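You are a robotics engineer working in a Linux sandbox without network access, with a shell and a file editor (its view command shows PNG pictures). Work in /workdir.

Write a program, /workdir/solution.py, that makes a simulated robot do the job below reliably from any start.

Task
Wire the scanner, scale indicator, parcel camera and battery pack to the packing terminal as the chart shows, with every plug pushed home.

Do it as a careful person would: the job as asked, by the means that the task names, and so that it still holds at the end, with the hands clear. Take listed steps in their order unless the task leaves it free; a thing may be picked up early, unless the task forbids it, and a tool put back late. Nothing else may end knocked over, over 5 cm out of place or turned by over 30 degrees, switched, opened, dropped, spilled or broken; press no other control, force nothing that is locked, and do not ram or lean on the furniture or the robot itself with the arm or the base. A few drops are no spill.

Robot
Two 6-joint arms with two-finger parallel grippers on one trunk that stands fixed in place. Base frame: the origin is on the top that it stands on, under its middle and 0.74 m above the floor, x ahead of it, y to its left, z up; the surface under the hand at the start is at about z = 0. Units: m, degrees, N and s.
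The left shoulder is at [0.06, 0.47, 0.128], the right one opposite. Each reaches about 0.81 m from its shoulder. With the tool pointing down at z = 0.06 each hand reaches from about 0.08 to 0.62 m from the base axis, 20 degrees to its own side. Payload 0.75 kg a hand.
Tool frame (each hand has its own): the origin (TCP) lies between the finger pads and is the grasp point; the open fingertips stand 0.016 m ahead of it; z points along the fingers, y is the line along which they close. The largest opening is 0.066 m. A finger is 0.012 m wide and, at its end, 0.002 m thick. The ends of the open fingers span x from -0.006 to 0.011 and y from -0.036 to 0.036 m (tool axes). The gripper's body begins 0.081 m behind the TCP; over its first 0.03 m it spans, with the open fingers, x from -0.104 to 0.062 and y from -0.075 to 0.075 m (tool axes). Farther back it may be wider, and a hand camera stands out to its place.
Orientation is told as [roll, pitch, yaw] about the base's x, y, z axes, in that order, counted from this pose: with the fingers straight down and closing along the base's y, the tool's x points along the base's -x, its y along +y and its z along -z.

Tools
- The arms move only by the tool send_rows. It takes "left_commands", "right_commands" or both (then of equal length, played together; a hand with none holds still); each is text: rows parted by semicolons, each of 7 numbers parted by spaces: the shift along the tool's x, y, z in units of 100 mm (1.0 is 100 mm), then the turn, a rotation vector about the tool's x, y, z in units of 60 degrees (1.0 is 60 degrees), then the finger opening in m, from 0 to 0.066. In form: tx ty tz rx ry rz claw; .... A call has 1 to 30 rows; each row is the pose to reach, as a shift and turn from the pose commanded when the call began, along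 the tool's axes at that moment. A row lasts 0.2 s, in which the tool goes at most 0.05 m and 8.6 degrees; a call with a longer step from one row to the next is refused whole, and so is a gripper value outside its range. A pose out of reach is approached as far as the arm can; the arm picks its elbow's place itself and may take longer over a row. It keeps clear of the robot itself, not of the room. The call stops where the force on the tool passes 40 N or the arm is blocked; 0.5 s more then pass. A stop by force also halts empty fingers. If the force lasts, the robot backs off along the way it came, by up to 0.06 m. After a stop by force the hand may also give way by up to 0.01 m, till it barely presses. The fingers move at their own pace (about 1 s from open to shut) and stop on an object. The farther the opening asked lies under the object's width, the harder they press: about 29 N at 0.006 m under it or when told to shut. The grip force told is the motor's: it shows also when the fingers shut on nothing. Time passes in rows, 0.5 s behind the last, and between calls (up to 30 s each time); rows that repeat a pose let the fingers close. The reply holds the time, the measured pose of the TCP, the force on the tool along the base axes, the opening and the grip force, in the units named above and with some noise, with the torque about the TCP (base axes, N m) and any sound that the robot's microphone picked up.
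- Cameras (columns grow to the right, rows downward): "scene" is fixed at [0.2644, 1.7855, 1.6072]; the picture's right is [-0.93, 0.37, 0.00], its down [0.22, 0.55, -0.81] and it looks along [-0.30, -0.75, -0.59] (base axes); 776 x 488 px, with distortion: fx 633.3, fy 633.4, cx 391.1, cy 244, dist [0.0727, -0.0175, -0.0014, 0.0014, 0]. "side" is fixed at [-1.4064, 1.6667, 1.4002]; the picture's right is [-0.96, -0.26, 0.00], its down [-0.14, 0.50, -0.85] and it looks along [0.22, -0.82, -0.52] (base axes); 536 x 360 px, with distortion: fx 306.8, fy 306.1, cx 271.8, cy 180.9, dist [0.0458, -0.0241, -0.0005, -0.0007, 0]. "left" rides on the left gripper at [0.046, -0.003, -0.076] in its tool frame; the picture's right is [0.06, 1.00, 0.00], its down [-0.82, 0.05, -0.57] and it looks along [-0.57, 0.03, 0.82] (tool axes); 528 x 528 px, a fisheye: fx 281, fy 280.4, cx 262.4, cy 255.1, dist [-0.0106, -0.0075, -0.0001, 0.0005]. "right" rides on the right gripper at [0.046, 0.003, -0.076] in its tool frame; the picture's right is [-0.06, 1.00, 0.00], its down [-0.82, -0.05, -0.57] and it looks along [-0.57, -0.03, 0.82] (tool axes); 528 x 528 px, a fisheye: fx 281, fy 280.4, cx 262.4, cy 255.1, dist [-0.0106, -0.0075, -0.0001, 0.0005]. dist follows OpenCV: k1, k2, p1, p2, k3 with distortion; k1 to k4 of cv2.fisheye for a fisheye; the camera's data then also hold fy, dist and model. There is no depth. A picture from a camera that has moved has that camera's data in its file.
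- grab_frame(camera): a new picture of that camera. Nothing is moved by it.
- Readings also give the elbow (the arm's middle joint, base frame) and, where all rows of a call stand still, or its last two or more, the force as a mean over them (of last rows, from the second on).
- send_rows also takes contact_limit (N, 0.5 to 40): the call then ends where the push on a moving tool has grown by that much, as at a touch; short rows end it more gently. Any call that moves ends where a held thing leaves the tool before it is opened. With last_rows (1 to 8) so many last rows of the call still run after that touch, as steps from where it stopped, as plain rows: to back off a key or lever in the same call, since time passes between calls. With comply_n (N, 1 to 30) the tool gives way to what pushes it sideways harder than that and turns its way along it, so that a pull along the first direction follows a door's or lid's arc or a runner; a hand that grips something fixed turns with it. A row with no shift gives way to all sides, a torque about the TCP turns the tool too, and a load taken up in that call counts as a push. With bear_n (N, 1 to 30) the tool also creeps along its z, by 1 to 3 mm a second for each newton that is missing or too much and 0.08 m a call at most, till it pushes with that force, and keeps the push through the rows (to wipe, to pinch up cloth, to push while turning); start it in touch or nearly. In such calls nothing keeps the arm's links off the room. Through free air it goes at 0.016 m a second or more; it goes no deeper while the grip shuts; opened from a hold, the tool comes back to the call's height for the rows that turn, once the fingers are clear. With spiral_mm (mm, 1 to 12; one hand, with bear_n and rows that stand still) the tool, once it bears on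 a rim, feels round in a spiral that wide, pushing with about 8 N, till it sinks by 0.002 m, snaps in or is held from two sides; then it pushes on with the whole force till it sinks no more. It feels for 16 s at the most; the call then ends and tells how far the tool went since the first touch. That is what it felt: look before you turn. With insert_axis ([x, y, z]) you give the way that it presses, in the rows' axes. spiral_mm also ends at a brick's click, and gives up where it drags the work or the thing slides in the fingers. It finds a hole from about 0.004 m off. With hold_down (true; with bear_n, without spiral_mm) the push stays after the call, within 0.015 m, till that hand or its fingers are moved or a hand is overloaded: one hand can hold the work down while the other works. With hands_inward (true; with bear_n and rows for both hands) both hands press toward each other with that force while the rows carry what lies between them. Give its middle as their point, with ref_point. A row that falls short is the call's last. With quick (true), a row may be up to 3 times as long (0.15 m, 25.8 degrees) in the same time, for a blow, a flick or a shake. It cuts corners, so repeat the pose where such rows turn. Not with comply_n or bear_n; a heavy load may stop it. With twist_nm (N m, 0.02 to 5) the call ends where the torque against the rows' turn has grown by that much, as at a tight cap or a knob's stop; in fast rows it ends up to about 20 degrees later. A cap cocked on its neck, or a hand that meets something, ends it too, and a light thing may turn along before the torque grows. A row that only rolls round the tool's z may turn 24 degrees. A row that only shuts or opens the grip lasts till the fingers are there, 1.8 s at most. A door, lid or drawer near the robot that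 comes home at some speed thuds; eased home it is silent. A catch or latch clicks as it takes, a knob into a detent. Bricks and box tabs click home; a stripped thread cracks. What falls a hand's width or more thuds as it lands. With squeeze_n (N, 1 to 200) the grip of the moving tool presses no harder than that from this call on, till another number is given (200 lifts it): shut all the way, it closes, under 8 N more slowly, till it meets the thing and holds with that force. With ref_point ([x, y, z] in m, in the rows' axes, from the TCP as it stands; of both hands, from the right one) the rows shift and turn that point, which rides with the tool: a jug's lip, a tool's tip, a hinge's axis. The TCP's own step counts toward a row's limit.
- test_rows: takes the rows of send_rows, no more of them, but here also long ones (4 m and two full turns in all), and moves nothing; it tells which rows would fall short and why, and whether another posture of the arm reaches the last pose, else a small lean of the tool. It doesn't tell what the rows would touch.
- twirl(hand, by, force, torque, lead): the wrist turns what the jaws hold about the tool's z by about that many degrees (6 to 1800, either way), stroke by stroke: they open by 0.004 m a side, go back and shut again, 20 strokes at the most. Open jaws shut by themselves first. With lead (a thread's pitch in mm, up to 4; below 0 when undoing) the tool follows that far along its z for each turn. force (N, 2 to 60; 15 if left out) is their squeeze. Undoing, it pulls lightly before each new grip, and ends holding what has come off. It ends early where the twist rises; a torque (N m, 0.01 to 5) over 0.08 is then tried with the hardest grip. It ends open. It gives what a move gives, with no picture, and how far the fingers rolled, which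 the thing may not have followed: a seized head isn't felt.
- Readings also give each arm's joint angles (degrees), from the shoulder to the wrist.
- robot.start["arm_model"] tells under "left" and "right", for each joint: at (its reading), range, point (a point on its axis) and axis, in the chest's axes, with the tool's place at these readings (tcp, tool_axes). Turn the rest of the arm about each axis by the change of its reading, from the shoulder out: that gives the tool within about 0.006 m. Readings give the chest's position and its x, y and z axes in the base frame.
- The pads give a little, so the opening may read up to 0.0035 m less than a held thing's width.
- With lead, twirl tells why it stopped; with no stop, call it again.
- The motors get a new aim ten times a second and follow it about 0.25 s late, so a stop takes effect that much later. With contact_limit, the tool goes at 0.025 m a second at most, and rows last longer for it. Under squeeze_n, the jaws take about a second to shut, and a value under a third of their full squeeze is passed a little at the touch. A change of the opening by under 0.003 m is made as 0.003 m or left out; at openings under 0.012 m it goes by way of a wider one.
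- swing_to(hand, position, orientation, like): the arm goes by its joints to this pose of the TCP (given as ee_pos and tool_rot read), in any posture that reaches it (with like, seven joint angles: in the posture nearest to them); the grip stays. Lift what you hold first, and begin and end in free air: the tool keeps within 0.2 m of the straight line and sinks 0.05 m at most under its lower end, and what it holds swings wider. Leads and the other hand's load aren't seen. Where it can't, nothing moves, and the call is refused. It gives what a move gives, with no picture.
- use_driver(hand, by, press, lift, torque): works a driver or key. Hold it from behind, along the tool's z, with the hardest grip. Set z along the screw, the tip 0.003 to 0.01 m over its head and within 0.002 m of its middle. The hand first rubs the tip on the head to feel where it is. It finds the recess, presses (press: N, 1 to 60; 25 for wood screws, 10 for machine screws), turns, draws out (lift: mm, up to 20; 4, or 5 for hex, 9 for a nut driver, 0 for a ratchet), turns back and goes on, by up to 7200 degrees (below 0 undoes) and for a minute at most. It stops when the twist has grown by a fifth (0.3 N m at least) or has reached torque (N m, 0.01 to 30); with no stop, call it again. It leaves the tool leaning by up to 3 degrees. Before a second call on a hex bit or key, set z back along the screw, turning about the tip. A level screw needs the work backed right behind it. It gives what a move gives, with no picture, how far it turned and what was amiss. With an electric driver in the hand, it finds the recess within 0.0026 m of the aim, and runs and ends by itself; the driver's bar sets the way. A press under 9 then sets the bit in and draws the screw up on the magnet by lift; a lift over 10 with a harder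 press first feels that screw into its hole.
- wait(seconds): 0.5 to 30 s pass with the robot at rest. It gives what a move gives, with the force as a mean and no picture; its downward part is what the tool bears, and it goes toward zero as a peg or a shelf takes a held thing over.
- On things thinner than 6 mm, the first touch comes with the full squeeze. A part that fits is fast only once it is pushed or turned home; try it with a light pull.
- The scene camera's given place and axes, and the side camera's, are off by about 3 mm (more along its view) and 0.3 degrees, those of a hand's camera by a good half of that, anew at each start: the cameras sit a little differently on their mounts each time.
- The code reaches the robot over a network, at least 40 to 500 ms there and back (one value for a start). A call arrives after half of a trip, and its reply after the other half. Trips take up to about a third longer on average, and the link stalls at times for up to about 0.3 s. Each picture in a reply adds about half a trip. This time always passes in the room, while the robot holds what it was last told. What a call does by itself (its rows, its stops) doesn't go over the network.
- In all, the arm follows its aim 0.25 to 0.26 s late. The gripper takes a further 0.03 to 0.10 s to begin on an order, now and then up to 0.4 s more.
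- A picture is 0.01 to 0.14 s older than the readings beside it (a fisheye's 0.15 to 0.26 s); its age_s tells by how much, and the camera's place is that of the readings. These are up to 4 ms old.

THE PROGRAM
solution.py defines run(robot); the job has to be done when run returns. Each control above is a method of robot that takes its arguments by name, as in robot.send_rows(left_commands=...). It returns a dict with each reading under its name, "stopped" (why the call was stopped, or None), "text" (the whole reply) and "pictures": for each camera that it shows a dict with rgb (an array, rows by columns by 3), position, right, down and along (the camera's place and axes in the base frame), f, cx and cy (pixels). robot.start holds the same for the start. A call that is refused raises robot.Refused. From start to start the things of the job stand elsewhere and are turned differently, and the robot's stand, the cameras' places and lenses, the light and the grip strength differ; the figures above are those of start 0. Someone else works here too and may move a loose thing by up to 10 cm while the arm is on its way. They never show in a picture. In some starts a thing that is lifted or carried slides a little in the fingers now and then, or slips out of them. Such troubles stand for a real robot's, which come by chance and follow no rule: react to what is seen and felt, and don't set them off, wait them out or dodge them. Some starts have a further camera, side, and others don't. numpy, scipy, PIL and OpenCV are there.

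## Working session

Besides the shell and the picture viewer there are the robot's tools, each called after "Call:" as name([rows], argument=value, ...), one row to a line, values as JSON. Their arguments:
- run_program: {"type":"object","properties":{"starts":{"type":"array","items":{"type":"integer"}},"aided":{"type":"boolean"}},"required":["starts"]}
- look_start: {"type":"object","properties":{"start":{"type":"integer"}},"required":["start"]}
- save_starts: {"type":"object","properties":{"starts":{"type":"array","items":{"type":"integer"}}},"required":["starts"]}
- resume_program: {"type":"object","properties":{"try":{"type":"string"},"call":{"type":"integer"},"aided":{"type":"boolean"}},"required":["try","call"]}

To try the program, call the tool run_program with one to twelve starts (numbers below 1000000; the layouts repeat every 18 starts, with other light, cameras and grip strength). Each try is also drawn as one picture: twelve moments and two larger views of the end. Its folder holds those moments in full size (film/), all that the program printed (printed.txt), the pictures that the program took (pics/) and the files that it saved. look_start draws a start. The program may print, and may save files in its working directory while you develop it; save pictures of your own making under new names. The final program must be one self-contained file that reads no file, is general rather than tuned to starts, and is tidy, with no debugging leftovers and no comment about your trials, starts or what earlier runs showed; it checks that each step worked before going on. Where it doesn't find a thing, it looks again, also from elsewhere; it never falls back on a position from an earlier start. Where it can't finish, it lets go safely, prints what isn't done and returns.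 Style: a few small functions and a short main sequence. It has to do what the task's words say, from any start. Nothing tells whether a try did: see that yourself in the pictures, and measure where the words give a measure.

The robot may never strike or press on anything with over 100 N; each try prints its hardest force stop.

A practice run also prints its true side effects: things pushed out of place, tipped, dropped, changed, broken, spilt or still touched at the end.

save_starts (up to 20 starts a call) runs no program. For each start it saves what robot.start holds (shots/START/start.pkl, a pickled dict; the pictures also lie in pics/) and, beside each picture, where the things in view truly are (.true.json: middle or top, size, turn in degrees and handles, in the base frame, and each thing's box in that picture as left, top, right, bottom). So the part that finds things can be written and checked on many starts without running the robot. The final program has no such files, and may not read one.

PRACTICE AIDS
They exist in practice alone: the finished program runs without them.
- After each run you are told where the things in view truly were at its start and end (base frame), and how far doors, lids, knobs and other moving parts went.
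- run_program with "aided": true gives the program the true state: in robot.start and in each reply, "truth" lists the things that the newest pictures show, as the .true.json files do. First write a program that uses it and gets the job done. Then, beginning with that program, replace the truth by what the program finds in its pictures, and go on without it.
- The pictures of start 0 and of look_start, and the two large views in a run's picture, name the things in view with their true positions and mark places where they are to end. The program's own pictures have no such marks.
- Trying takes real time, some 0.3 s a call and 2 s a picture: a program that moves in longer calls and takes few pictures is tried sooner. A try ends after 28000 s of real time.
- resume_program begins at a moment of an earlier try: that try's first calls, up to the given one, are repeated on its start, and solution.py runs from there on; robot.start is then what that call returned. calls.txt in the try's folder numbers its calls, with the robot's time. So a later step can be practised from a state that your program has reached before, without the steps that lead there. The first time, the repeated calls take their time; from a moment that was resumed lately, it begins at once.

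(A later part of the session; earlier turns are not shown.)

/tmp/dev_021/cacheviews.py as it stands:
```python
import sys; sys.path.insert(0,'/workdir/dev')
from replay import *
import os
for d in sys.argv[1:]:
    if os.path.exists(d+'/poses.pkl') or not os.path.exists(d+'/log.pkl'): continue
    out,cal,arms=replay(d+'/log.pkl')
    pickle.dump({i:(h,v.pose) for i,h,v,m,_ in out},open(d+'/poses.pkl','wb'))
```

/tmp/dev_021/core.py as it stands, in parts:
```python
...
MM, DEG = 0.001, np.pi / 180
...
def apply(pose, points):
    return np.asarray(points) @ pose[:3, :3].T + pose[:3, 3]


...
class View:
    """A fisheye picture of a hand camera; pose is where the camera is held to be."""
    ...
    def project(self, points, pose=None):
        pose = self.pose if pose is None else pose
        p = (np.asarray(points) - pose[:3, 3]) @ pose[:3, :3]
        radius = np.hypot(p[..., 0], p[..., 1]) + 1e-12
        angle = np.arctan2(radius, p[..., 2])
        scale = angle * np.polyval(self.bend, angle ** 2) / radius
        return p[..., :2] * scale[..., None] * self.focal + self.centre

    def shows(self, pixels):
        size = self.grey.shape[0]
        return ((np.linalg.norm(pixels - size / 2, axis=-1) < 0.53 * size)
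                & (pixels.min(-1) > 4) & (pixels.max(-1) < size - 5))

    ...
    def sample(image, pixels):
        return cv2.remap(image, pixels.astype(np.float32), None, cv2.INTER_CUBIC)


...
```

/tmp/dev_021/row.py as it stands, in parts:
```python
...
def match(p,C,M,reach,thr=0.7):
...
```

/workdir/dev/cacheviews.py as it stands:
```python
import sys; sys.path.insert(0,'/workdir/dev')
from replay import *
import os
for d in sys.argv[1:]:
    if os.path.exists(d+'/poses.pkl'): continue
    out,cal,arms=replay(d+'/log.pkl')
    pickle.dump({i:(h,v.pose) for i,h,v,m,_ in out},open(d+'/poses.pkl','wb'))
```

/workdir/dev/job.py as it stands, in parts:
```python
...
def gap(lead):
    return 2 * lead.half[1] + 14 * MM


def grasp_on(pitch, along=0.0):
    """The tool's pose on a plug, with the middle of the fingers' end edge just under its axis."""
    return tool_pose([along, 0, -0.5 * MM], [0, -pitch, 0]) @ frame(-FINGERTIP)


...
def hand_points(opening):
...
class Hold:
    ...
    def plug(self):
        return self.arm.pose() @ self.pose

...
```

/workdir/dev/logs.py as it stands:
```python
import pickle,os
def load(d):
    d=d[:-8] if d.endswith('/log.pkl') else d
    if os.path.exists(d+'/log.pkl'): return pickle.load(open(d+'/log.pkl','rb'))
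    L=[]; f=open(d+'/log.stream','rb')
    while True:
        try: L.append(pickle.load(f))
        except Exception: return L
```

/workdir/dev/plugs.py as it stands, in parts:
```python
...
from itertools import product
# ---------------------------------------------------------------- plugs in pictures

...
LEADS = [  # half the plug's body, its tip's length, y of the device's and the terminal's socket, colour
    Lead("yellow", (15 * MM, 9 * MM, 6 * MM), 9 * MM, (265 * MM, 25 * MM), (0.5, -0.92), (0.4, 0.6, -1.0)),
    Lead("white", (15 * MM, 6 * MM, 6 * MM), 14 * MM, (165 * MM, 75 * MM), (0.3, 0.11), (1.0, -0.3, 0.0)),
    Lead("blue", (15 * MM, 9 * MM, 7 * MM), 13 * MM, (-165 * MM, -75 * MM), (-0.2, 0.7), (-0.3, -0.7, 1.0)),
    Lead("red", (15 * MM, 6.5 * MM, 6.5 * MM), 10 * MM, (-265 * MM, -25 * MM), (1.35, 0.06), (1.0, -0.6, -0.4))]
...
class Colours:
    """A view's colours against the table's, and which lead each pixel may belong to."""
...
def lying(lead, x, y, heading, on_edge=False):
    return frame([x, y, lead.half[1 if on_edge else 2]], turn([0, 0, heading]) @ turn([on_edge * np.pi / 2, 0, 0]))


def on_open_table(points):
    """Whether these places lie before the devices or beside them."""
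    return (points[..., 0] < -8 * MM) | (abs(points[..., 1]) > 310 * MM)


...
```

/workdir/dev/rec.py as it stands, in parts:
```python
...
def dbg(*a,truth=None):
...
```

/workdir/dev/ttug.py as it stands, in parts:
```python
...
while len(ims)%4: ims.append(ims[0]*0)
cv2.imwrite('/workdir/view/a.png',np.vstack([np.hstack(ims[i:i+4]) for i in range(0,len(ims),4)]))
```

Call:
run_program(starts=[43,40,61,79,59,77])

```text
start 43: the program ran to its end; ended at 518 s after 409 calls; force stops 1, the hardest at 40 N; side effects: short strip tipped; short strip was pushed out of place; picture: runs/022_start43/film.png
truly, at the start (base frame, m): yellow lead middle [0.316, 0.368, 0.003]; yellow plug middle [0.435, 0.37, 0.006], turned -110.0 degrees; yellow plug middle [0.405, 0.289, 0.006], turned -110.0 degrees; white lead middle [0.249, 0.156, 0.003]; white plug middle [0.363, 0.199, 0.006], turned -90.0 degrees; white plug middle [0.362, 0.113, 0.006], turned -90.0 degrees; blue lead middle [0.274, 0.051, 0.003]; blue plug middle [0.395, 0.05, 0.007], turned -111.0 degrees; blue plug middle [0.364, -0.03, 0.007], turned -111.0 degrees; red lead middle [0.347, -0.251, 0.003]; red plug middle [0.443, -0.185, 0.007], turned -73.0 degrees; red plug middle [0.468, -0.267, 0.007], turned -73.0 degrees; wiring chart middle [0.668, 0.071, 0.165], turned -93.0 degrees; long divider strip middle [0.336, -0.35, 0.033], turned -90.0 degrees; short divider strip middle [0.38, -0.35, 0.033], turned -90.0 degrees; long divider strip middle [0.292, -0.35, 0.033], turned -90.0 degrees
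truly, at the end (base frame, m): yellow lead middle [0.362, 0.215, 0.021]; yellow plug middle [0.457, 0.335, 0.032], turned -90.0 degrees; yellow plug middle [0.457, 0.095, 0.032], turned -90.0 degrees; white lead middle [0.348, 0.191, 0.015]; white plug middle [0.46, 0.235, 0.032], turned -90.0 degrees; white plug middle [0.46, 0.145, 0.032], turned -90.0 degrees; blue lead middle [0.348, -0.051, 0.015]; blue plug middle [0.459, -0.005, 0.032], turned -90.0 degrees; blue plug middle [0.459, -0.095, 0.032], turned -90.0 degrees; red lead middle [0.363, -0.072, 0.02]; red plug middle [0.458, 0.045, 0.032], turned -90.0 degrees; red plug middle [0.458, -0.195, 0.032], turned -90.0 degrees; long divider strip middle [0.286, -0.355, 0.033], turned -99.0 degrees; long divider strip middle [0.329, -0.362, 0.033], turned -99.0 degrees; short divider strip middle [0.371, -0.366, 0.033], turned -99.0 degrees; strip stand middle [0.351, -0.366, 0.011], turned -99.0 degrees
Trying anew: something keeps the hand from the red plug
Trying anew: the fingers missed the red cable
Trying anew: something keeps the hand from the red plug

start 40: the program ran to its end; ended at 427 s after 317 calls; force stops 1, the hardest at 40 N; side effects: none; picture: runs/022_start40/film.png
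truly, at the start (base frame, m): yellow lead middle [0.209, 0.226, 0.004]; yellow plug middle [0.329, 0.221, 0.006], turned -112.0 degrees; yellow plug middle [0.293, 0.143, 0.006], turned -114.0 degrees; white lead middle [0.317, 0.207, 0.003]; white plug middle [0.439, 0.205, 0.006], turned -111.0 degrees; white plug middle [0.408, 0.125, 0.006], turned -112.0 degrees; blue lead middle [0.24, 0.037, 0.003]; blue plug middle [0.361, 0.049, 0.007], turned -105.0 degrees; blue plug middle [0.338, -0.034, 0.007], turned -105.0 degrees; red lead middle [0.306, -0.08, 0.003]; red plug middle [0.427, -0.064, 0.007], turned -107.0 degrees; red plug middle [0.402, -0.147, 0.007], turned -107.0 degrees; long divider strip middle [0.292, -0.35, 0.033], turned -90.0 degrees; long divider strip middle [0.336, -0.35, 0.033], turned -90.0 degrees; short divider strip middle [0.38, -0.35, 0.033], turned -90.0 degrees; wiring chart middle [0.686, 0.07, 0.165], turned -90.0 degrees
truly, at the end (base frame, m): yellow lead middle [0.362, 0.215, 0.02]; yellow plug middle [0.457, 0.335, 0.032], turned -90.0 degrees; yellow plug middle [0.457, 0.095, 0.032], turned -90.0 degrees; white lead middle [0.348, 0.191, 0.015]; white plug middle [0.46, 0.235, 0.032], turned -90.0 degrees; white plug middle [0.46, 0.145, 0.032], turned -90.0 degrees; blue lead middle [0.348, -0.051, 0.015]; blue plug middle [0.459, -0.005, 0.032], turned -90.0 degrees; red lead middle [0.363, -0.077, 0.02]; red plug middle [0.458, 0.045, 0.032], turned -90.0 degrees; red plug middle [0.458, -0.195, 0.032], turned -90.0 degrees; long divider strip middle [0.292, -0.35, 0.033], turned -90.0 degrees; long divider strip middle [0.336, -0.35, 0.033], turned -90.0 degrees; short divider strip middle [0.38, -0.35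, 0.033], turned -90.0 degrees; strip stand middle [0.358, -0.35, 0.011], turned -90.0 degrees; short divider strip middle [0.424, -0.35, 0.033], turned -90.0 degrees

start 61: the program ran to its end; ended at 584 s after 361 calls; force stops 0; side effects: none; picture: runs/022_start61/film.png
truly, at the start (base frame, m): yellow lead middle [0.316, 0.368, 0.003]; yellow plug middle [0.435, 0.37, 0.006], turned -110.0 degrees; yellow plug middle [0.405, 0.289, 0.006], turned -110.0 degrees; white lead middle [0.249, 0.156, 0.003]; white plug middle [0.363, 0.199, 0.006], turned -90.0 degrees; white plug middle [0.362, 0.113, 0.006], turned -90.0 degrees; blue lead middle [0.274, 0.051, 0.003]; blue plug middle [0.395, 0.05, 0.007], turned -111.0 degrees; blue plug middle [0.364, -0.03, 0.007], turned -111.0 degrees; red lead middle [0.347, -0.251, 0.003]; red plug middle [0.443, -0.185, 0.007], turned -73.0 degrees; red plug middle [0.468, -0.267, 0.007], turned -73.0 degrees; long divider strip middle [0.336, -0.35, 0.033], turned -90.0 degrees; short divider strip middle [0.38, -0.35, 0.033], turned -90.0 degrees; long divider strip middle [0.292, -0.35, 0.033], turned -90.0 degrees; short divider strip middle [0.424, -0.35, 0.033], turned -90.0 degrees
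truly, at the end (base frame, m): yellow lead middle [0.362, 0.216, 0.021]; yellow plug middle [0.457, 0.335, 0.032], turned -90.0 degrees; yellow plug middle [0.457, 0.095, 0.032], turned -90.0 degrees; white lead middle [0.348, 0.191, 0.015]; white plug middle [0.46, 0.235, 0.032], turned -90.0 degrees; white plug middle [0.46, 0.145, 0.032], turned -90.0 degrees; blue lead middle [0.348, -0.051, 0.015]; blue plug middle [0.459, -0.005, 0.032], turned -90.0 degrees; blue plug middle [0.459, -0.095, 0.032], turned -90.0 degrees; red lead middle [0.363, -0.072, 0.02]; red plug middle [0.458, 0.045, 0.032], turned -90.0 degrees; red plug middle [0.458, -0.195, 0.032], turned -90.0 degrees; long divider strip middle [0.282, -0.35, 0.033], turned -83.0 degrees; long divider strip middle [0.326, -0.345, 0.033], turned -83.0 degrees; short divider strip middle [0.371, -0.336, 0.033], turned -83.0 degrees; short divider strip middle [0.414, -0.358, 0.033], turned -83.0 degrees
Trying anew: something keeps the hand from the red plug

start 79: the program ran to its end; ended at 458 s after 344 calls; force stops 0; side effects: none; picture: runs/022_start79/film.png
truly, at the start (base frame, m): yellow lead middle [0.316, 0.368, 0.003]; yellow plug middle [0.435, 0.37, 0.006], turned -110.0 degrees; yellow plug middle [0.405, 0.289, 0.006], turned -110.0 degrees; white lead middle [0.249, 0.156, 0.003]; white plug middle [0.363, 0.199, 0.006], turned -90.0 degrees; white plug middle [0.362, 0.113, 0.006], turned -90.0 degrees; blue lead middle [0.274, 0.051, 0.003]; blue plug middle [0.395, 0.05, 0.007], turned -111.0 degrees; blue plug middle [0.364, -0.03, 0.007], turned -111.0 degrees; red lead middle [0.347, -0.251, 0.003]; red plug middle [0.443, -0.185, 0.007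], turned -73.0 degrees; red plug middle [0.468, -0.267, 0.007], turned -73.0 degrees; wiring chart middle [0.668, 0.071, 0.165], turned -93.0 degrees; long divider strip middle [0.292, -0.35, 0.033], turned -90.0 degrees; long divider strip middle [0.336, -0.35, 0.033], turned -90.0 degrees; short divider strip middle [0.38, -0.35, 0.033], turned -90.0 degrees
truly, at the end (base frame, m): yellow lead middle [0.362, 0.215, 0.021]; yellow plug middle [0.457, 0.335, 0.032], turned -90.0 degrees; yellow plug middle [0.457, 0.095, 0.032], turned -90.0 degrees; white lead middle [0.348, 0.191, 0.015]; white plug middle [0.46, 0.235, 0.032], turned -90.0 degrees; white plug middle [0.46, 0.145, 0.032], turned -90.0 degrees; blue lead middle [0.348, -0.051, 0.014]; blue plug middle [0.459, -0.005, 0.032], turned -90.0 degrees; red lead middle [0.363, -0.072, 0.02]; red plug middle [0.458, 0.045, 0.032], turned -90.0 degrees; long divider strip middle [0.281, -0.353, 0.033], turned -88.0 degrees; long divider strip middle [0.325, -0.353, 0.033], turned -87.0 degrees; short divider strip middle [0.367, -0.351, 0.033], turned -88.0 degrees; short divider strip middle [0.411, -0.35, 0.033], turned -88.0 degrees; strip stand middle [0.347, -0.352, 0.011], turned -88.0 degrees; ink carton middle [0.358, -0.55, 0.025], turned -90.0 degrees
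Trying anew: something keeps the hand from the red plug
Trying anew: the fingers missed the red cable

start 59: the program ran to its end; ended at 404 s after 320 calls; force stops 1, the hardest at 40 N; side effects: none; picture: runs/022_start59/film.png
truly, at the start (base frame, m): yellow lead middle [0.299, 0.444, 0.003]; yellow plug middle [0.417, 0.463, 0.006], turned -102.0 degrees; yellow plug middle [0.399, 0.379, 0.006], turned -102.0 degrees; white lead middle [0.243, 0.109, 0.004]; white plug middle [0.348, 0.175, 0.006], turned -83.0 degrees; white plug middle [0.362, 0.081, 0.006], turned -78.0 degrees; blue lead middle [0.319, 0.058, 0.003]; blue plug middle [0.408, 0.131, 0.007], turned -79.0 degrees; blue plug middle [0.446, 0.051, 0.007], turned -72.0 degrees; red lead middle [0.294, -0.118, 0.003]; red plug middle [0.399, -0.061, 0.007], turned -83.0 degrees; red plug middle [0.41, -0.146, 0.007], turned -83.0 degrees; long divider strip middle [0.292, -0.25, 0.033], turned -90.0 degrees; long divider strip middle [0.336, -0.25, 0.033], turned -90.0 degrees; short divider strip middle [0.38, -0.25, 0.033], turned -90.0 degrees; strip stand middle [0.358, -0.25, 0.011], turned -90.0 degrees
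truly, at the end (base frame, m): yellow lead middle [0.362, 0.315, 0.021]; yellow plug middle [0.457, 0.435, 0.032], turned -90.0 degrees; yellow plug middle [0.457, 0.195, 0.032], turned -90.0 degrees; white lead middle [0.348, 0.291, 0.015]; white plug middle [0.46, 0.335, 0.032], turned -90.0 degrees; white plug middle [0.46, 0.245, 0.032], turned -90.0 degrees; blue lead middle [0.348, 0.049, 0.015]; blue plug middle [0.459, 0.095, 0.032], turned -90.0 degrees; blue plug middle [0.459, 0.005, 0.032], turned -90.0 degrees; red lead middle [0.362, 0.026, 0.02]; red plug middle [0.458, 0.145, 0.032], turned -90.0 degrees; red plug middle [0.458, -0.095, 0.032], turned -90.0 degrees; ink carton middle [0.358, -0.45, 0.025], turned -90.0 degrees; long divider strip middle [0.292, -0.25, 0.033], turned -90.0 degrees; long divider strip middle [0.336, -0.25, 0.033], turned -90.0 degrees; short divider strip middle [0.381, -0.251, 0.033], turned -90.0 degrees

start 77: the program ran to its end; ended at 388 s after 299 calls; force stops 1, the hardest at 40 N; side effects: none; picture: runs/022_start77/film.png
truly, at the start (base frame, m): yellow lead middle [0.299, 0.444, 0.003]; yellow plug middle [0.417, 0.463, 0.006], turned -102.0 degrees; yellow plug middle [0.399, 0.379, 0.006], turned -102.0 degrees; white lead middle [0.243, 0.109, 0.004]; white plug middle [0.348, 0.175, 0.006], turned -83.0 degrees; white plug middle [0.362, 0.081, 0.006], turned -78.0 degrees; blue lead middle [0.319, 0.058, 0.003]; blue plug middle [0.409, 0.131, 0.007], turned -79.0 degrees; blue plug middle [0.446, 0.051, 0.007], turned -72.0 degrees; red lead middle [0.294, -0.118, 0.003]; red plug middle [0.399, -0.061, 0.007], turned -83.0 degrees; red plug middle [0.41, -0.146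, 0.007], turned -83.0 degrees; ink carton middle [0.358, -0.45, 0.025], turned -90.0 degrees; green ink bottle middle [0.431, -0.59, 0.04], turned -110.0 degrees; blue ink bottle middle [0.357, -0.59, 0.04], turned -110.0 degrees; green ink bottle middle [0.283, -0.59, 0.04], turned -90.0 degrees
truly, at the end (base frame, m): yellow lead middle [0.362, 0.315, 0.021]; yellow plug middle [0.457, 0.435, 0.032], turned -90.0 degrees; yellow plug middle [0.457, 0.195, 0.032], turned -90.0 degrees; white lead middle [0.348, 0.291, 0.015]; white plug middle [0.46, 0.335, 0.032], turned -90.0 degrees; white plug middle [0.46, 0.245, 0.032], turned -90.0 degrees; blue lead middle [0.348, 0.049, 0.015]; blue plug middle [0.459, 0.095, 0.032], turned -90.0 degrees; blue plug middle [0.459, 0.005, 0.032], turned -90.0 degrees; red lead middle [0.362, 0.026, 0.021]; red plug middle [0.458, 0.145, 0.032], turned -90.0 degrees; red plug middle [0.458, -0.095, 0.032], turned -90.0 degrees; ink carton middle [0.358, -0.45, 0.025], turned -90.0 degrees; long divider strip middle [0.292, -0.25, 0.033], turned -90.0 degrees; long divider strip middle [0.336, -0.25, 0.033], turned -90.0 degrees; short divider strip middle [0.381, -0.25, 0.033], turned -90.0 degrees
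```

```bash
cd /workdir; for s in 43 61 79; do echo == $s; awk '/ red \(/{c++} c>=1' runs/022_start$s/dbg.txt | grep -v -E "note|press" | head -32 | cut -c1-150; done; grep -h -A3 " red (-6" runs/022_start{59,77}/dbg.txt | cut -c1-150; grep -h " down" runs/022*/dbg.txt | awk '{print}' | sed 's/.*down//' | tr -d '[]' | awk '{print $3}' | sort -n | tr '\n' ' '
```

```text
== 43
56 red (-28.8 -254.2 6.5 | 0 0 17) -0.025 True (right, 38) 
58  aside -85,-217@0 0.0 
60   crowd 0.0 [0.0, 0.0, 0.0, 0.0, 0.0] 
62   lying (-29.9 -254.9 6.0 | 0 1 17) 1.0 
64   down [0.3 0.6 0.4] [0.8 1.2 2.7] 
66   held (0.6 -0.8 -0.4 | 0 -23 0) 0.89 plug (-30.7 -253.1 7.1 | -0 0 17) 0.0118 
68   held (0.4 -0.9 -0.3 | 0 -22 0) 0.92 plug (-85.9 -217.1 15.2 | 0 -0 0) 0.0118 
75 red (-4.9 -335.6 6.5 | 0 0 9) -0.265 False (right, 30) 
77   crowd 0.0 [0.0, 0.0, 0.0, 0.0, 0.0] 
79   lying (-5.2 -335.5 6.9 | 0 1 8) 1.0 
82   down [5.4 2.1 7.2] [ 2.8  0.7 14.8] 
84 TROUBLE something keeps the hand from the red plug 
105 red (-4.8 -335.7 6.5 | 0 0 9) -0.265 False (right, 30) 
107  tug red -5,-336@9 -64,-344@1 -115,-289@1 1.68 right 22 
117   pinched -64,-343@4 (-60.1 -333.7 10.1 | 1 -24 5) 0.0 [-0.9  0.7 20.1] 
120 TROUBLE the fingers missed the red cable 
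131 red (-4.8 -335.5 6.5 | 0 0 8) -0.265 False (right, 30) 
133   crowd -0.004 [0.0, 0.0, 0.0, 0.0, 0.0] 
135   lying (-5.2 -335.8 7.2 | 0 1 8) 1.0 
138   down [4.6 1.3 8.3] [ 6.6  2.3 15.8] 
140 TROUBLE something keeps the hand from the red plug 
161 red (-4.8 -335.5 6.5 | 0 0 8) -0.265 False (right, 30) 
163  tug red -5,-336@8 -44,-343@8 -97,-290@8 1.73 right 22 
177   pinched -44,-342@5 (-44.2 -338.7 2.4 | 0 -22 6) 0.0022 [-1.1  0.5  9.9] 
185 red (-58.3 -287.1 6.5 | 0 0 14) -0.265 False (right, 22) 
187   crowd -0.004 [0.0, 0.0, 0.0, 0.0, 0.0] 
189   lying (-58.2 -286.8 6.7 | 0 1 14) 0.98 
191   down [0.6 0.3 0.5] [3.5 2.1 3.7] 
193   held (-4.3 -0.5 -1.3 | 0 -22 0) 0.92 plug (-58.1 -286.7 6.7 | -0 0 14) 0.0118 
195   held (-4.1 -0.4 -1.5 | 0 -22 0) 0.95 plug (-43.1 -265.6 31.2 | -0 0 -0) 0.0118 
197   held (-4.0 -0.4 -1.6 | 0 -22 0) 0.94 plug (-34.6 -264.4 31.1 | -0 0 0) 0.0118 
198   before (-27.2 -264.9 32.2 | -0 0 -0) 
== 61
58 red (-28.7 -254.3 6.5 | 0 0 17) -0.025 True (right, 38) 
60  aside -85,-217@0 0.0 
62   crowd 0.0 [0.0, 0.0, 0.0, 0.0, 0.0] 
64   lying (-29.0 -254.3 6.6 | -0 1 17) 0.98 
66   down [-0.2 -0.8 -0.8] [-4.9 -6.   1.6] 
68   held (-0.4 -1.3 -1.2 | 0 -22 0) 0.88 plug (-29.6 -252.8 6.7 | -0 -0 17) 0.012 
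70   held (-0.1 -1.3 -1.5 | -0 -22 0) 0.88 plug (-85.5 -216.2 17.8 | 0 0 0) 0.012 
77 red (-4.8 -335.6 6.5 | 0 0 7) -0.265 False (right, 30) 
79   crowd 0.0 [0.0, 0.0, 0.0, 0.0, 0.0] 
81   lying (-4.9 -335.4 7.0 | -1 1 7) 0.97 
84   down [4.  1.1 8.6] [-2.  -3.2 15.8] 
86 TROUBLE something keeps the hand from the red plug 
109  rides red [(0.122, white)] 
109 red (-4.8 -335.6 6.5 | 0 0 7) -0.265 False (right, 30) 
111  tug red -5,-336@7 -44,-342@7 -96,-287@7 1.57 right 22 
125   pinched -44,-341@7 (-45.2 -339.6 2.8 | 0 -22 7) 0.0027 [-2.3  0.7 11.2] 
135 red (-56.3 -284.9 6.5 | 0 0 16) -0.265 False (right, 22) 
137   crowd 0.0 [0.0, 0.0, 0.0, 0.0, 0.0] 
139   lying (-55.8 -284.7 6.5 | -0 0 15) 0.95 
140   down [ 0.9  0.8 -0.4] [1.  1.4 3.8] 
142   held (-0.2 -0.9 -0.7 | 0 -21 0) 0.92 plug (-55.0 -285.3 6.0 | -0 -1 15) 0.012 
144   held (0.2 -0.9 -1.1 | -0 -21 0) 0.92 plug (-40.7 -266.4 32.0 | 0 0 0) 0.012 
146   held (0.4 -0.8 -1.3 | -0 -22 0) 0.91 plug (-35.1 -265.2 32.0 | -0 1 -0) 0.012 
147   before (-27.8 -265.1 31.9 | -0 -0 0) 
158   held (0.7 -0.7 -1.6 | -0 -22 -0) 0.89 plug (-14.5 -264.6 32.2 | 0 0 0) 0.012 
170 blue (-110.3 -99.3 7.0 | 0 0 -21) -0.165 False (right, 22) 
172   crowd 0.0 [0.0, 0.0, 0.0, 0.0, 0.0] 
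174   lying (-110.0 -99.6 6.9 | -0 0 -21) 1.0 
175   down [-0.1  0.5 -0.1] [0.8 2.6 4.2] 
177   held (0.8 -0.3 -2.2 | -0 -22 0) 1.0 plug (-110.3 -100.2 7.0 | 0 -0 -22) 0.017 
179   held (0.4 -0.4 -1.9 | 0 -22 0) 0.93 plug (-42.8 -165.7 31.1 | -1 -0 -0) 0.017 
181   held (0.4 -0.4 -1.9 | 0 -21 0) 0.94 plug (-37.0 -165.3 32.1 | 0 -0 -0) 0.017 
== 79
57 red (-29.1 -254.4 6.5 | 0 0 17) -0.025 True (right, 38) 
59  aside -85,-217@0 0.0 
61   crowd 0.0 [0.0, 0.0, 0.0, 0.0, 0.0] 
63   lying (-29.0 -254.3 6.6 | 0 0 17) 1.0 
65   down [ 0.9 -0.7 -0.1] [4.1 1.9 1. ] 
67   held (0.5 1.2 -1.8 | -0 -24 0) 0.83 plug (-28.7 -257.3 7.4 | -0 2 17) 0.0118 
69   held (0.8 1.3 -1.8 | -1 -23 0) 0.88 plug (-85.4 -216.2 17.1 | 0 -0 0) 0.0118 
76 red (-5.1 -335.4 6.5 | 0 0 7) -0.265 False (right, 30) 
78   crowd 0.0 [0.0, 0.0, 0.0, 0.0, 0.0] 
80   lying (-5.5 -335.4 7.3 | 2 1 8) 0.97 
83   down [4.4 2.1 7.8] [ 0.7  1.2 14.4] 
85 TROUBLE something keeps the hand from the red plug 
106 red (-4.9 -335.6 6.5 | 0 0 8) -0.265 False (right, 30) 
108  tug red -5,-336@8 -74,-344@-0 -124,-288@-0 2.05 right 22 
118   pinched -74,-344@-0 (-60.4 -345.4 13.7 | 0 -24 -0) 0.0 [11.1 -1.4 24.5] 
121 TROUBLE the fingers missed the red cable 
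132 red (-5.3 -335.4 6.5 | 0 0 8) -0.265 False (right, 30) 
134   crowd -0.004 [0.0, 0.0, 0.0, 0.0, 0.0] 
136   lying (-5.1 -335.3 7.0 | 2 1 8) 0.92 
137   down [0.5 0.3 0.8] [2.  1.1 4.8] 
139   held (-3.9 1.4 -1.0 | 0 -31 1) 0.79 plug (-5.3 -335.2 7.1 | -0 1 8) 0.0118 
141   held (-3.9 1.3 -0.8 | 0 -30 0) 0.92 plug (-41.1 -265.4 30.9 | 0 -1 0) 0.0118 
143   held (-3.6 1.3 -1.1 | -0 -31 0) 0.82 plug (-35.1 -265.1 31.8 | -0 0 -0) 0.0118 
144   before (-27.6 -264.6 31.4 | -0 0 0) 
154   held (-2.1 1.2 -2.0 | 0 -33 0) 0.77 plug (-16.7 -264.6 33.7 | 0 2 0) 0.0118 
158 blue (-110.3 -99.1 7.0 | 0 0 -21) -0.165 False (right, 22) 
160   crowd 0.0 [0.0, 0.0, 0.0, 0.0, 0.0] 
162   lying (-110.3 -99.5 7.2 | -0 -0 -21) 1.0 
163   down [0.  0.7 0.5] [1.4 2.5 4.1] 
165   held (-0.2 0.6 -1.1 | -0 -22 0) 0.9 plug (-109.8 -99.0 7.3 | 0 1 -21) 0.0168 
167   held (-0.4 0.5 -1.1 | 0 -22 0) 0.84 plug (-43.3 -165.4 32.2 | -0 -0 -0) 0.0168 
169   held (-0.3 0.5 -1.1 | 0 -22 0) 0.9 plug (-36.6 -165.6 31.3 | -0 -0 -0) 0.0168 
75 red (-62.8 -316.0 6.5 | 0 0 7) -0.265 False (right, 22) 
77   note {y: [-73,208@-12], w: [-112,-90@11, -127,5@8], b: [-29,-119@17, -66,-39@11], r: [-87,-216@2, -63,-316@7]} 
77   crowd 0.0 [0.0, 0.0, 0.0, 0.0, 0.0] 
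79   lying (-63.4 -316.0 7.0 | 0 0 7) 1.0 
--
77 red (-62.8 -315.9 6.5 | 0 0 7) -0.265 False (right, 22) 
79   note {y: [-74,208@-12], w: [-112,-89@11, -127,5@8], b: [-28,-119@17, -65,-39@11], r: [-63,-316@7, -85,-217@2]} 
79   crowd 0.0 [0.0, 0.0, 0.0, 0.0, 0.0] 
81   lying (-63.0 -316.5 7.0 | 0 1 7) 0.98 
-2.4 -1.8 -1.2 -0.8 -0.8 -0.6 -0.6 -0.6 -0.5 -0.5 -0.5 -0.4 -0.4 -0.4 -0.2 -0.2 -0.2 -0.2 -0.2 -0.2 -0.2 -0.2 -0.1 -0.1 -0.1 -0.1 0.1 0.1 0.1 0.1 0.1 0.2 0.3 0.3 0.3 0.3 0.4 0.4 0.4 0.4 0.4 0.5 0.5 0.5 0.5 0.5 0.6 0.6 0.8 0.8 0.8 0.9 1.1 3.4 3.7 7.2 7.8 8.3 8.6 
```

```bash
cd /workdir; python dev/cacheviews.py runs/022_start{43,61,79} & python dev/cacheviews.py runs/022_start{40,59,77}; wait
cat > dev/tcarve.py <<'E'
import sys; sys.path.insert(0,'/workdir/dev')
from job import *
import pickle,re,time
from logs import load
from scipy import ndimage
class By:
    CELLS=np.mgrid[-0.33:0.04:0.005,-0.47:0.47:0.005,0.02:0.071:0.005].transpose(1,2,3,0)
    def __init__(s): s.free=np.zeros(s.CELLS.shape[:3],bool); s.covered=s.free.copy()
    def carve(s,c):
        v=c.view; eye=v.pose[:3,3]; px=v.project(s.CELLS)
        behind=eye+(s.CELLS-eye)*eye[2]/(eye[2]-s.CELLS[...,2:])
        ok=v.shows(px)&on_open_table(behind)
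        bright=np.log(cv2.GaussianBlur(c.ratio,(0,0),.8)+.03).max(2)
        look=lambda m: v.sample(np.float32(m),px.reshape(len(px),-1,2)).reshape(ok.shape)>.5
        s.free|=ok&look(cv2.erode(c.bare,np.ones((3,3))))
        s.covered|=ok&look(cv2.morphologyEx(np.uint8((c.bare==0)&(bright>-.4)),cv2.MORPH_OPEN,np.ones((5,5))))
    def solid(s):
        m=s.covered&~s.free
        return ndimage.binary_propagation(ndimage.binary_erosion(m,np.ones((6,6,3))),mask=m),m
ims=[]
for d in sys.argv[2:]:
    L=load(d); P=pickle.load(open(d+'/poses.pkl','rb')); B=By(); n=0
    first=[int(l.split()[0]) for l in open(d+'/dbg.txt') if re.match(r'\d+ red \(',l)][0]
    for i in sorted(P):
        if i>first+int(sys.argv[1]): break
        h,pose=P[i]
        if i<14 or pose[2,3]<.17: continue
        v=View(L[i][2]['pictures'][h]); v.pose=pose; t=time.time(); B.carve(Colours(v)); n+=1
    S,m=B.solid(); print(d,n,S.sum(),m.sum(),round(time.time()-t,2))
    top=lambda m:(m*np.arange(1,12)).max(2)
    im=np.dstack([top(m)*20*(top(S)==0),top(S)*23,(~B.free&~B.covered)[...,6]*90]).astype(np.uint8)[::-1,::-1]
    im=cv2.resize(im,None,fx=2.6,fy=2.6,interpolation=cv2.INTER_NEAREST); cv2.putText(im,d[-11:],(150,100),0,.5,(255,255,255),1)
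    for y in(-.305,.305): cv2.line(im,(int((.47-y)*520),0),(int((.47-y)*520),20),(255,255,255))
    im[-1]=255; im[:,-1]=255; ims.append(im)
while len(ims)%3: ims.append(ims[0]*0)
cv2.imwrite('/workdir/view/a.png',np.vstack([np.hstack(ims[i:i+3]) for i in range(0,len(ims),3)]))
E
python dev/tcarve.py 0 runs/022_start{43,61,79,40,59,77} runs/021_start{36,37,39,42,44,46,47,48,50,53} runs/020_start{9,15}
```

```text
runs/022_start43 6 7530 10452 0.09
runs/022_start61 7 7644 10118 0.08
runs/022_start79 7 7499 9662 0.09
runs/022_start40 6 7065 9985 0.08
runs/022_start59 7 7095 9818 0.09
runs/022_start77 7 7910 10026 0.08
runs/021_start36 7 7647 9629 0.09
runs/021_start37 5 6232 9070 0.09
runs/021_start39 4 6432 9038 0.09
runs/021_start42 11 12419 13740 0.09
runs/021_start44 6 7827 9494 0.09
runs/021_start46 7 6672 8909 0.08
runs/021_start47 6 7240 8771 0.08
runs/021_start48 6 7343 8707 0.08
runs/021_start50 7 7835 10044 0.08
runs/021_start53 7 7541 9474 0.08
runs/020_start9 7 8572 9357 0.08
runs/020_start15 8 6919 9068 0.08
```

View /workdir/view/a.png

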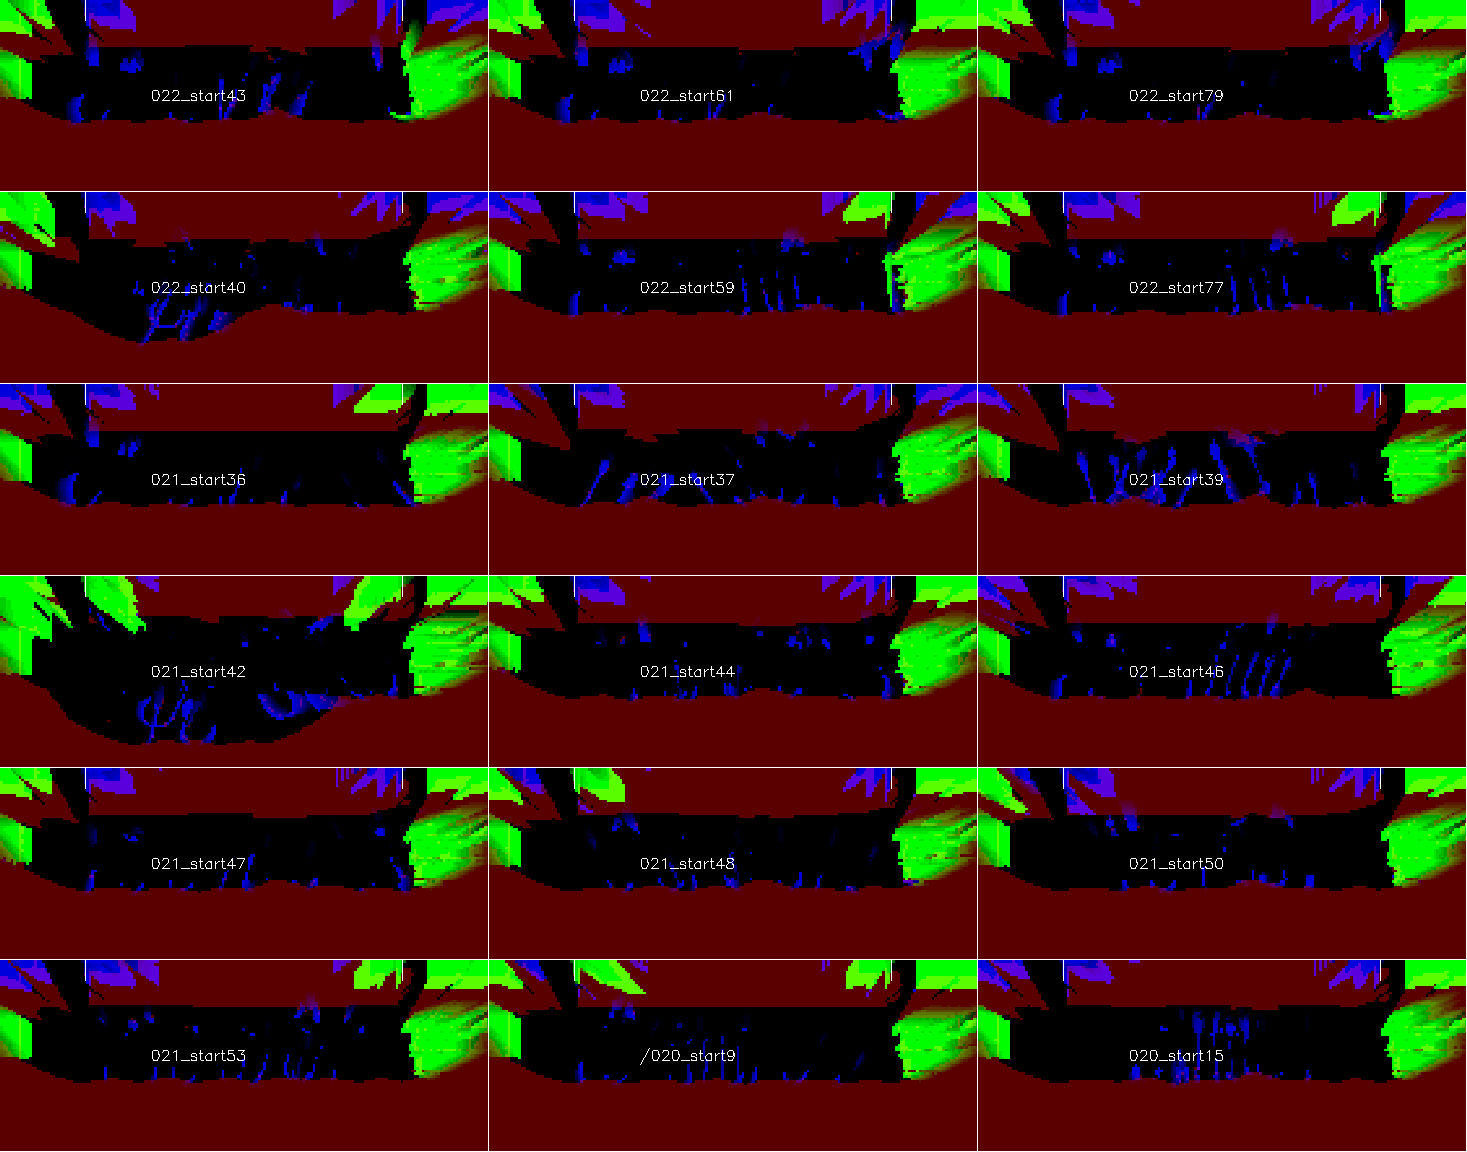

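```bash
cd /workdir; cat > dev/tcarve.py <<'E'
import sys; sys.path.insert(0,'/workdir/dev')
from job import *
import pickle,re,time
from logs import load
from scipy.spatial import cKDTree
class By:
    def __init__(s):
        cells=np.mgrid[-0.33:0.04:0.004,0.316:0.45:0.004,0.02:0.071:0.005].reshape(3,-1).T
        s.cells=np.vstack([cells,cells*[1,-1,1]]); s.covered=np.zeros(len(s.cells),bool)
    def carve(s,c):
        v=c.view
        bright=np.log(cv2.GaussianBlur(c.ratio,(0,0),.8)+.03).max(2)
        px=v.project(s.cells); at=np.clip(np.round(px),0,527).astype(int); ok=v.shows(px)
        thing=cv2.morphologyEx(np.uint8((c.bare==0)&(bright>-.4)),cv2.MORPH_OPEN,np.ones((9,9)))
        s.covered|=ok&(thing[at[:,1],at[:,0]]>0)
        keep=~(ok&(cv2.erode(c.bare,np.ones((3,3)))[at[:,1],at[:,0]]>0))
        s.cells,s.covered=s.cells[keep],s.covered[keep]
ims=[]
for d,upto,rowy in (('022_start43',75,.07),('022_start43',107,.07),('022_start61',111,.07),('022_start79',108,.07),('022_start59',75,.17),('022_start77',77,.17),('021_start37',53,.07),('021_start36',80,.07)):
    L=load('runs/'+d); P=pickle.load(open(f'runs/{d}/poses.pkl','rb')); B=By(); n=0
    for i in sorted(P):
        h,pose=P[i]
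        if i>upto: break
        if i<14 or pose[2,3]<.17: continue
        v=View(L[i][2]['pictures'][h]); v.pose=pose; t=time.time(); B.carve(Colours(v)); n+=1
    S=B.cells[B.covered]; S=S[S[:,1]<0]; S=S[np.argsort(S[:,2])]
    im=np.zeros((480,390,3),np.uint8); f=lambda x,y:(int((-.27-y)*2000),int((.03-x)*2000))
    for p in S: cv2.rectangle(im,f(p[0]+.002,p[1]+.002),f(p[0]-.002,p[1]-.002),(0,int(p[2]*3500),0) if p[2]<.057 else (0,160,255),-1)
    cy=-.25 if rowy>.1 else -.35; x0=.286 if d.endswith('36') else .292
    for k,l in enumerate((.153,.153,.135,.135)): cv2.rectangle(im,f(x0+.044*k-.472+.002,cy-rowy+l/2),f(x0+.044*k-.472-.002,cy-rowy-l/2),(255,255,255),1)
    line=[l for l in open(f'runs/{d}/dbg.txt') if re.match(r'\d+ red \(\S+ -(28|29|3)',l)]
    if line:
        m=re.match(r'\d+ red \((\S+) (\S+) \S+ \| \S+ \S+ (\S+)\)',line[0]); plug=lying(LEADS[3],float(m[1])*MM,float(m[2])*MM,float(m[3])*DEG)
        T=cKDTree(S); print(d,upto,line[0][:50],[round(T.query(apply(plug@grasp_on(p),hand_points(gap(LEADS[3]))))[0].min()*1e3,1) for p in (5,15,22,30,38)])
        for q in apply(plug@grasp_on(22),hand_points(gap(LEADS[3]))):
            if q[2]<.062: cv2.circle(im,f(*q[:2]),2,(255,0,255),-1)
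    cv2.putText(im,f'{d} {upto}',(5,470),0,.5,(255,255,255),1); im[-1]=255; im[:,-1]=255; ims.append(im)
cv2.imwrite('/workdir/view/a.png',np.vstack([np.hstack(ims[i:i+4]) for i in range(0,len(ims),4)]))
E
python dev/tcarve.py
```

```text
022_start43 75 75 red (-4.9 -335.6 6.5 | 0 0 9) -0.265 False (rig [np.float64(1.7), np.float64(1.4), np.float64(1.1), np.float64(1.0), np.float64(0.4)]
022_start43 107 75 red (-4.9 -335.6 6.5 | 0 0 9) -0.265 False (rig [np.float64(2.5), np.float64(3.3), np.float64(1.6), np.float64(1.3), np.float64(0.4)]
022_start61 111 77 red (-4.8 -335.6 6.5 | 0 0 7) -0.265 False (rig [np.float64(3.1), np.float64(3.6), np.float64(1.5), np.float64(0.5), np.float64(0.4)]
022_start79 108 76 red (-5.1 -335.4 6.5 | 0 0 7) -0.265 False (rig [np.float64(3.1), np.float64(3.4), np.float64(2.5), np.float64(0.7), np.float64(0.6)]
022_start59 75 75 red (-62.8 -316.0 6.5 | 0 0 7) -0.265 False (ri [np.float64(1.1), np.float64(1.2), np.float64(1.5), np.float64(0.8), np.float64(0.4)]
022_start77 77 77 red (-62.8 -315.9 6.5 | 0 0 7) -0.265 False (ri [np.float64(1.0), np.float64(1.2), np.float64(1.2), np.float64(0.9), np.float64(0.4)]
021_start37 53 53 red (-116.0 -288.4 6.5 | 0 0 6) -0.265 False (r [np.float64(1.1), np.float64(2.6), np.float64(1.7), np.float64(2.1), np.float64(1.8)]
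```

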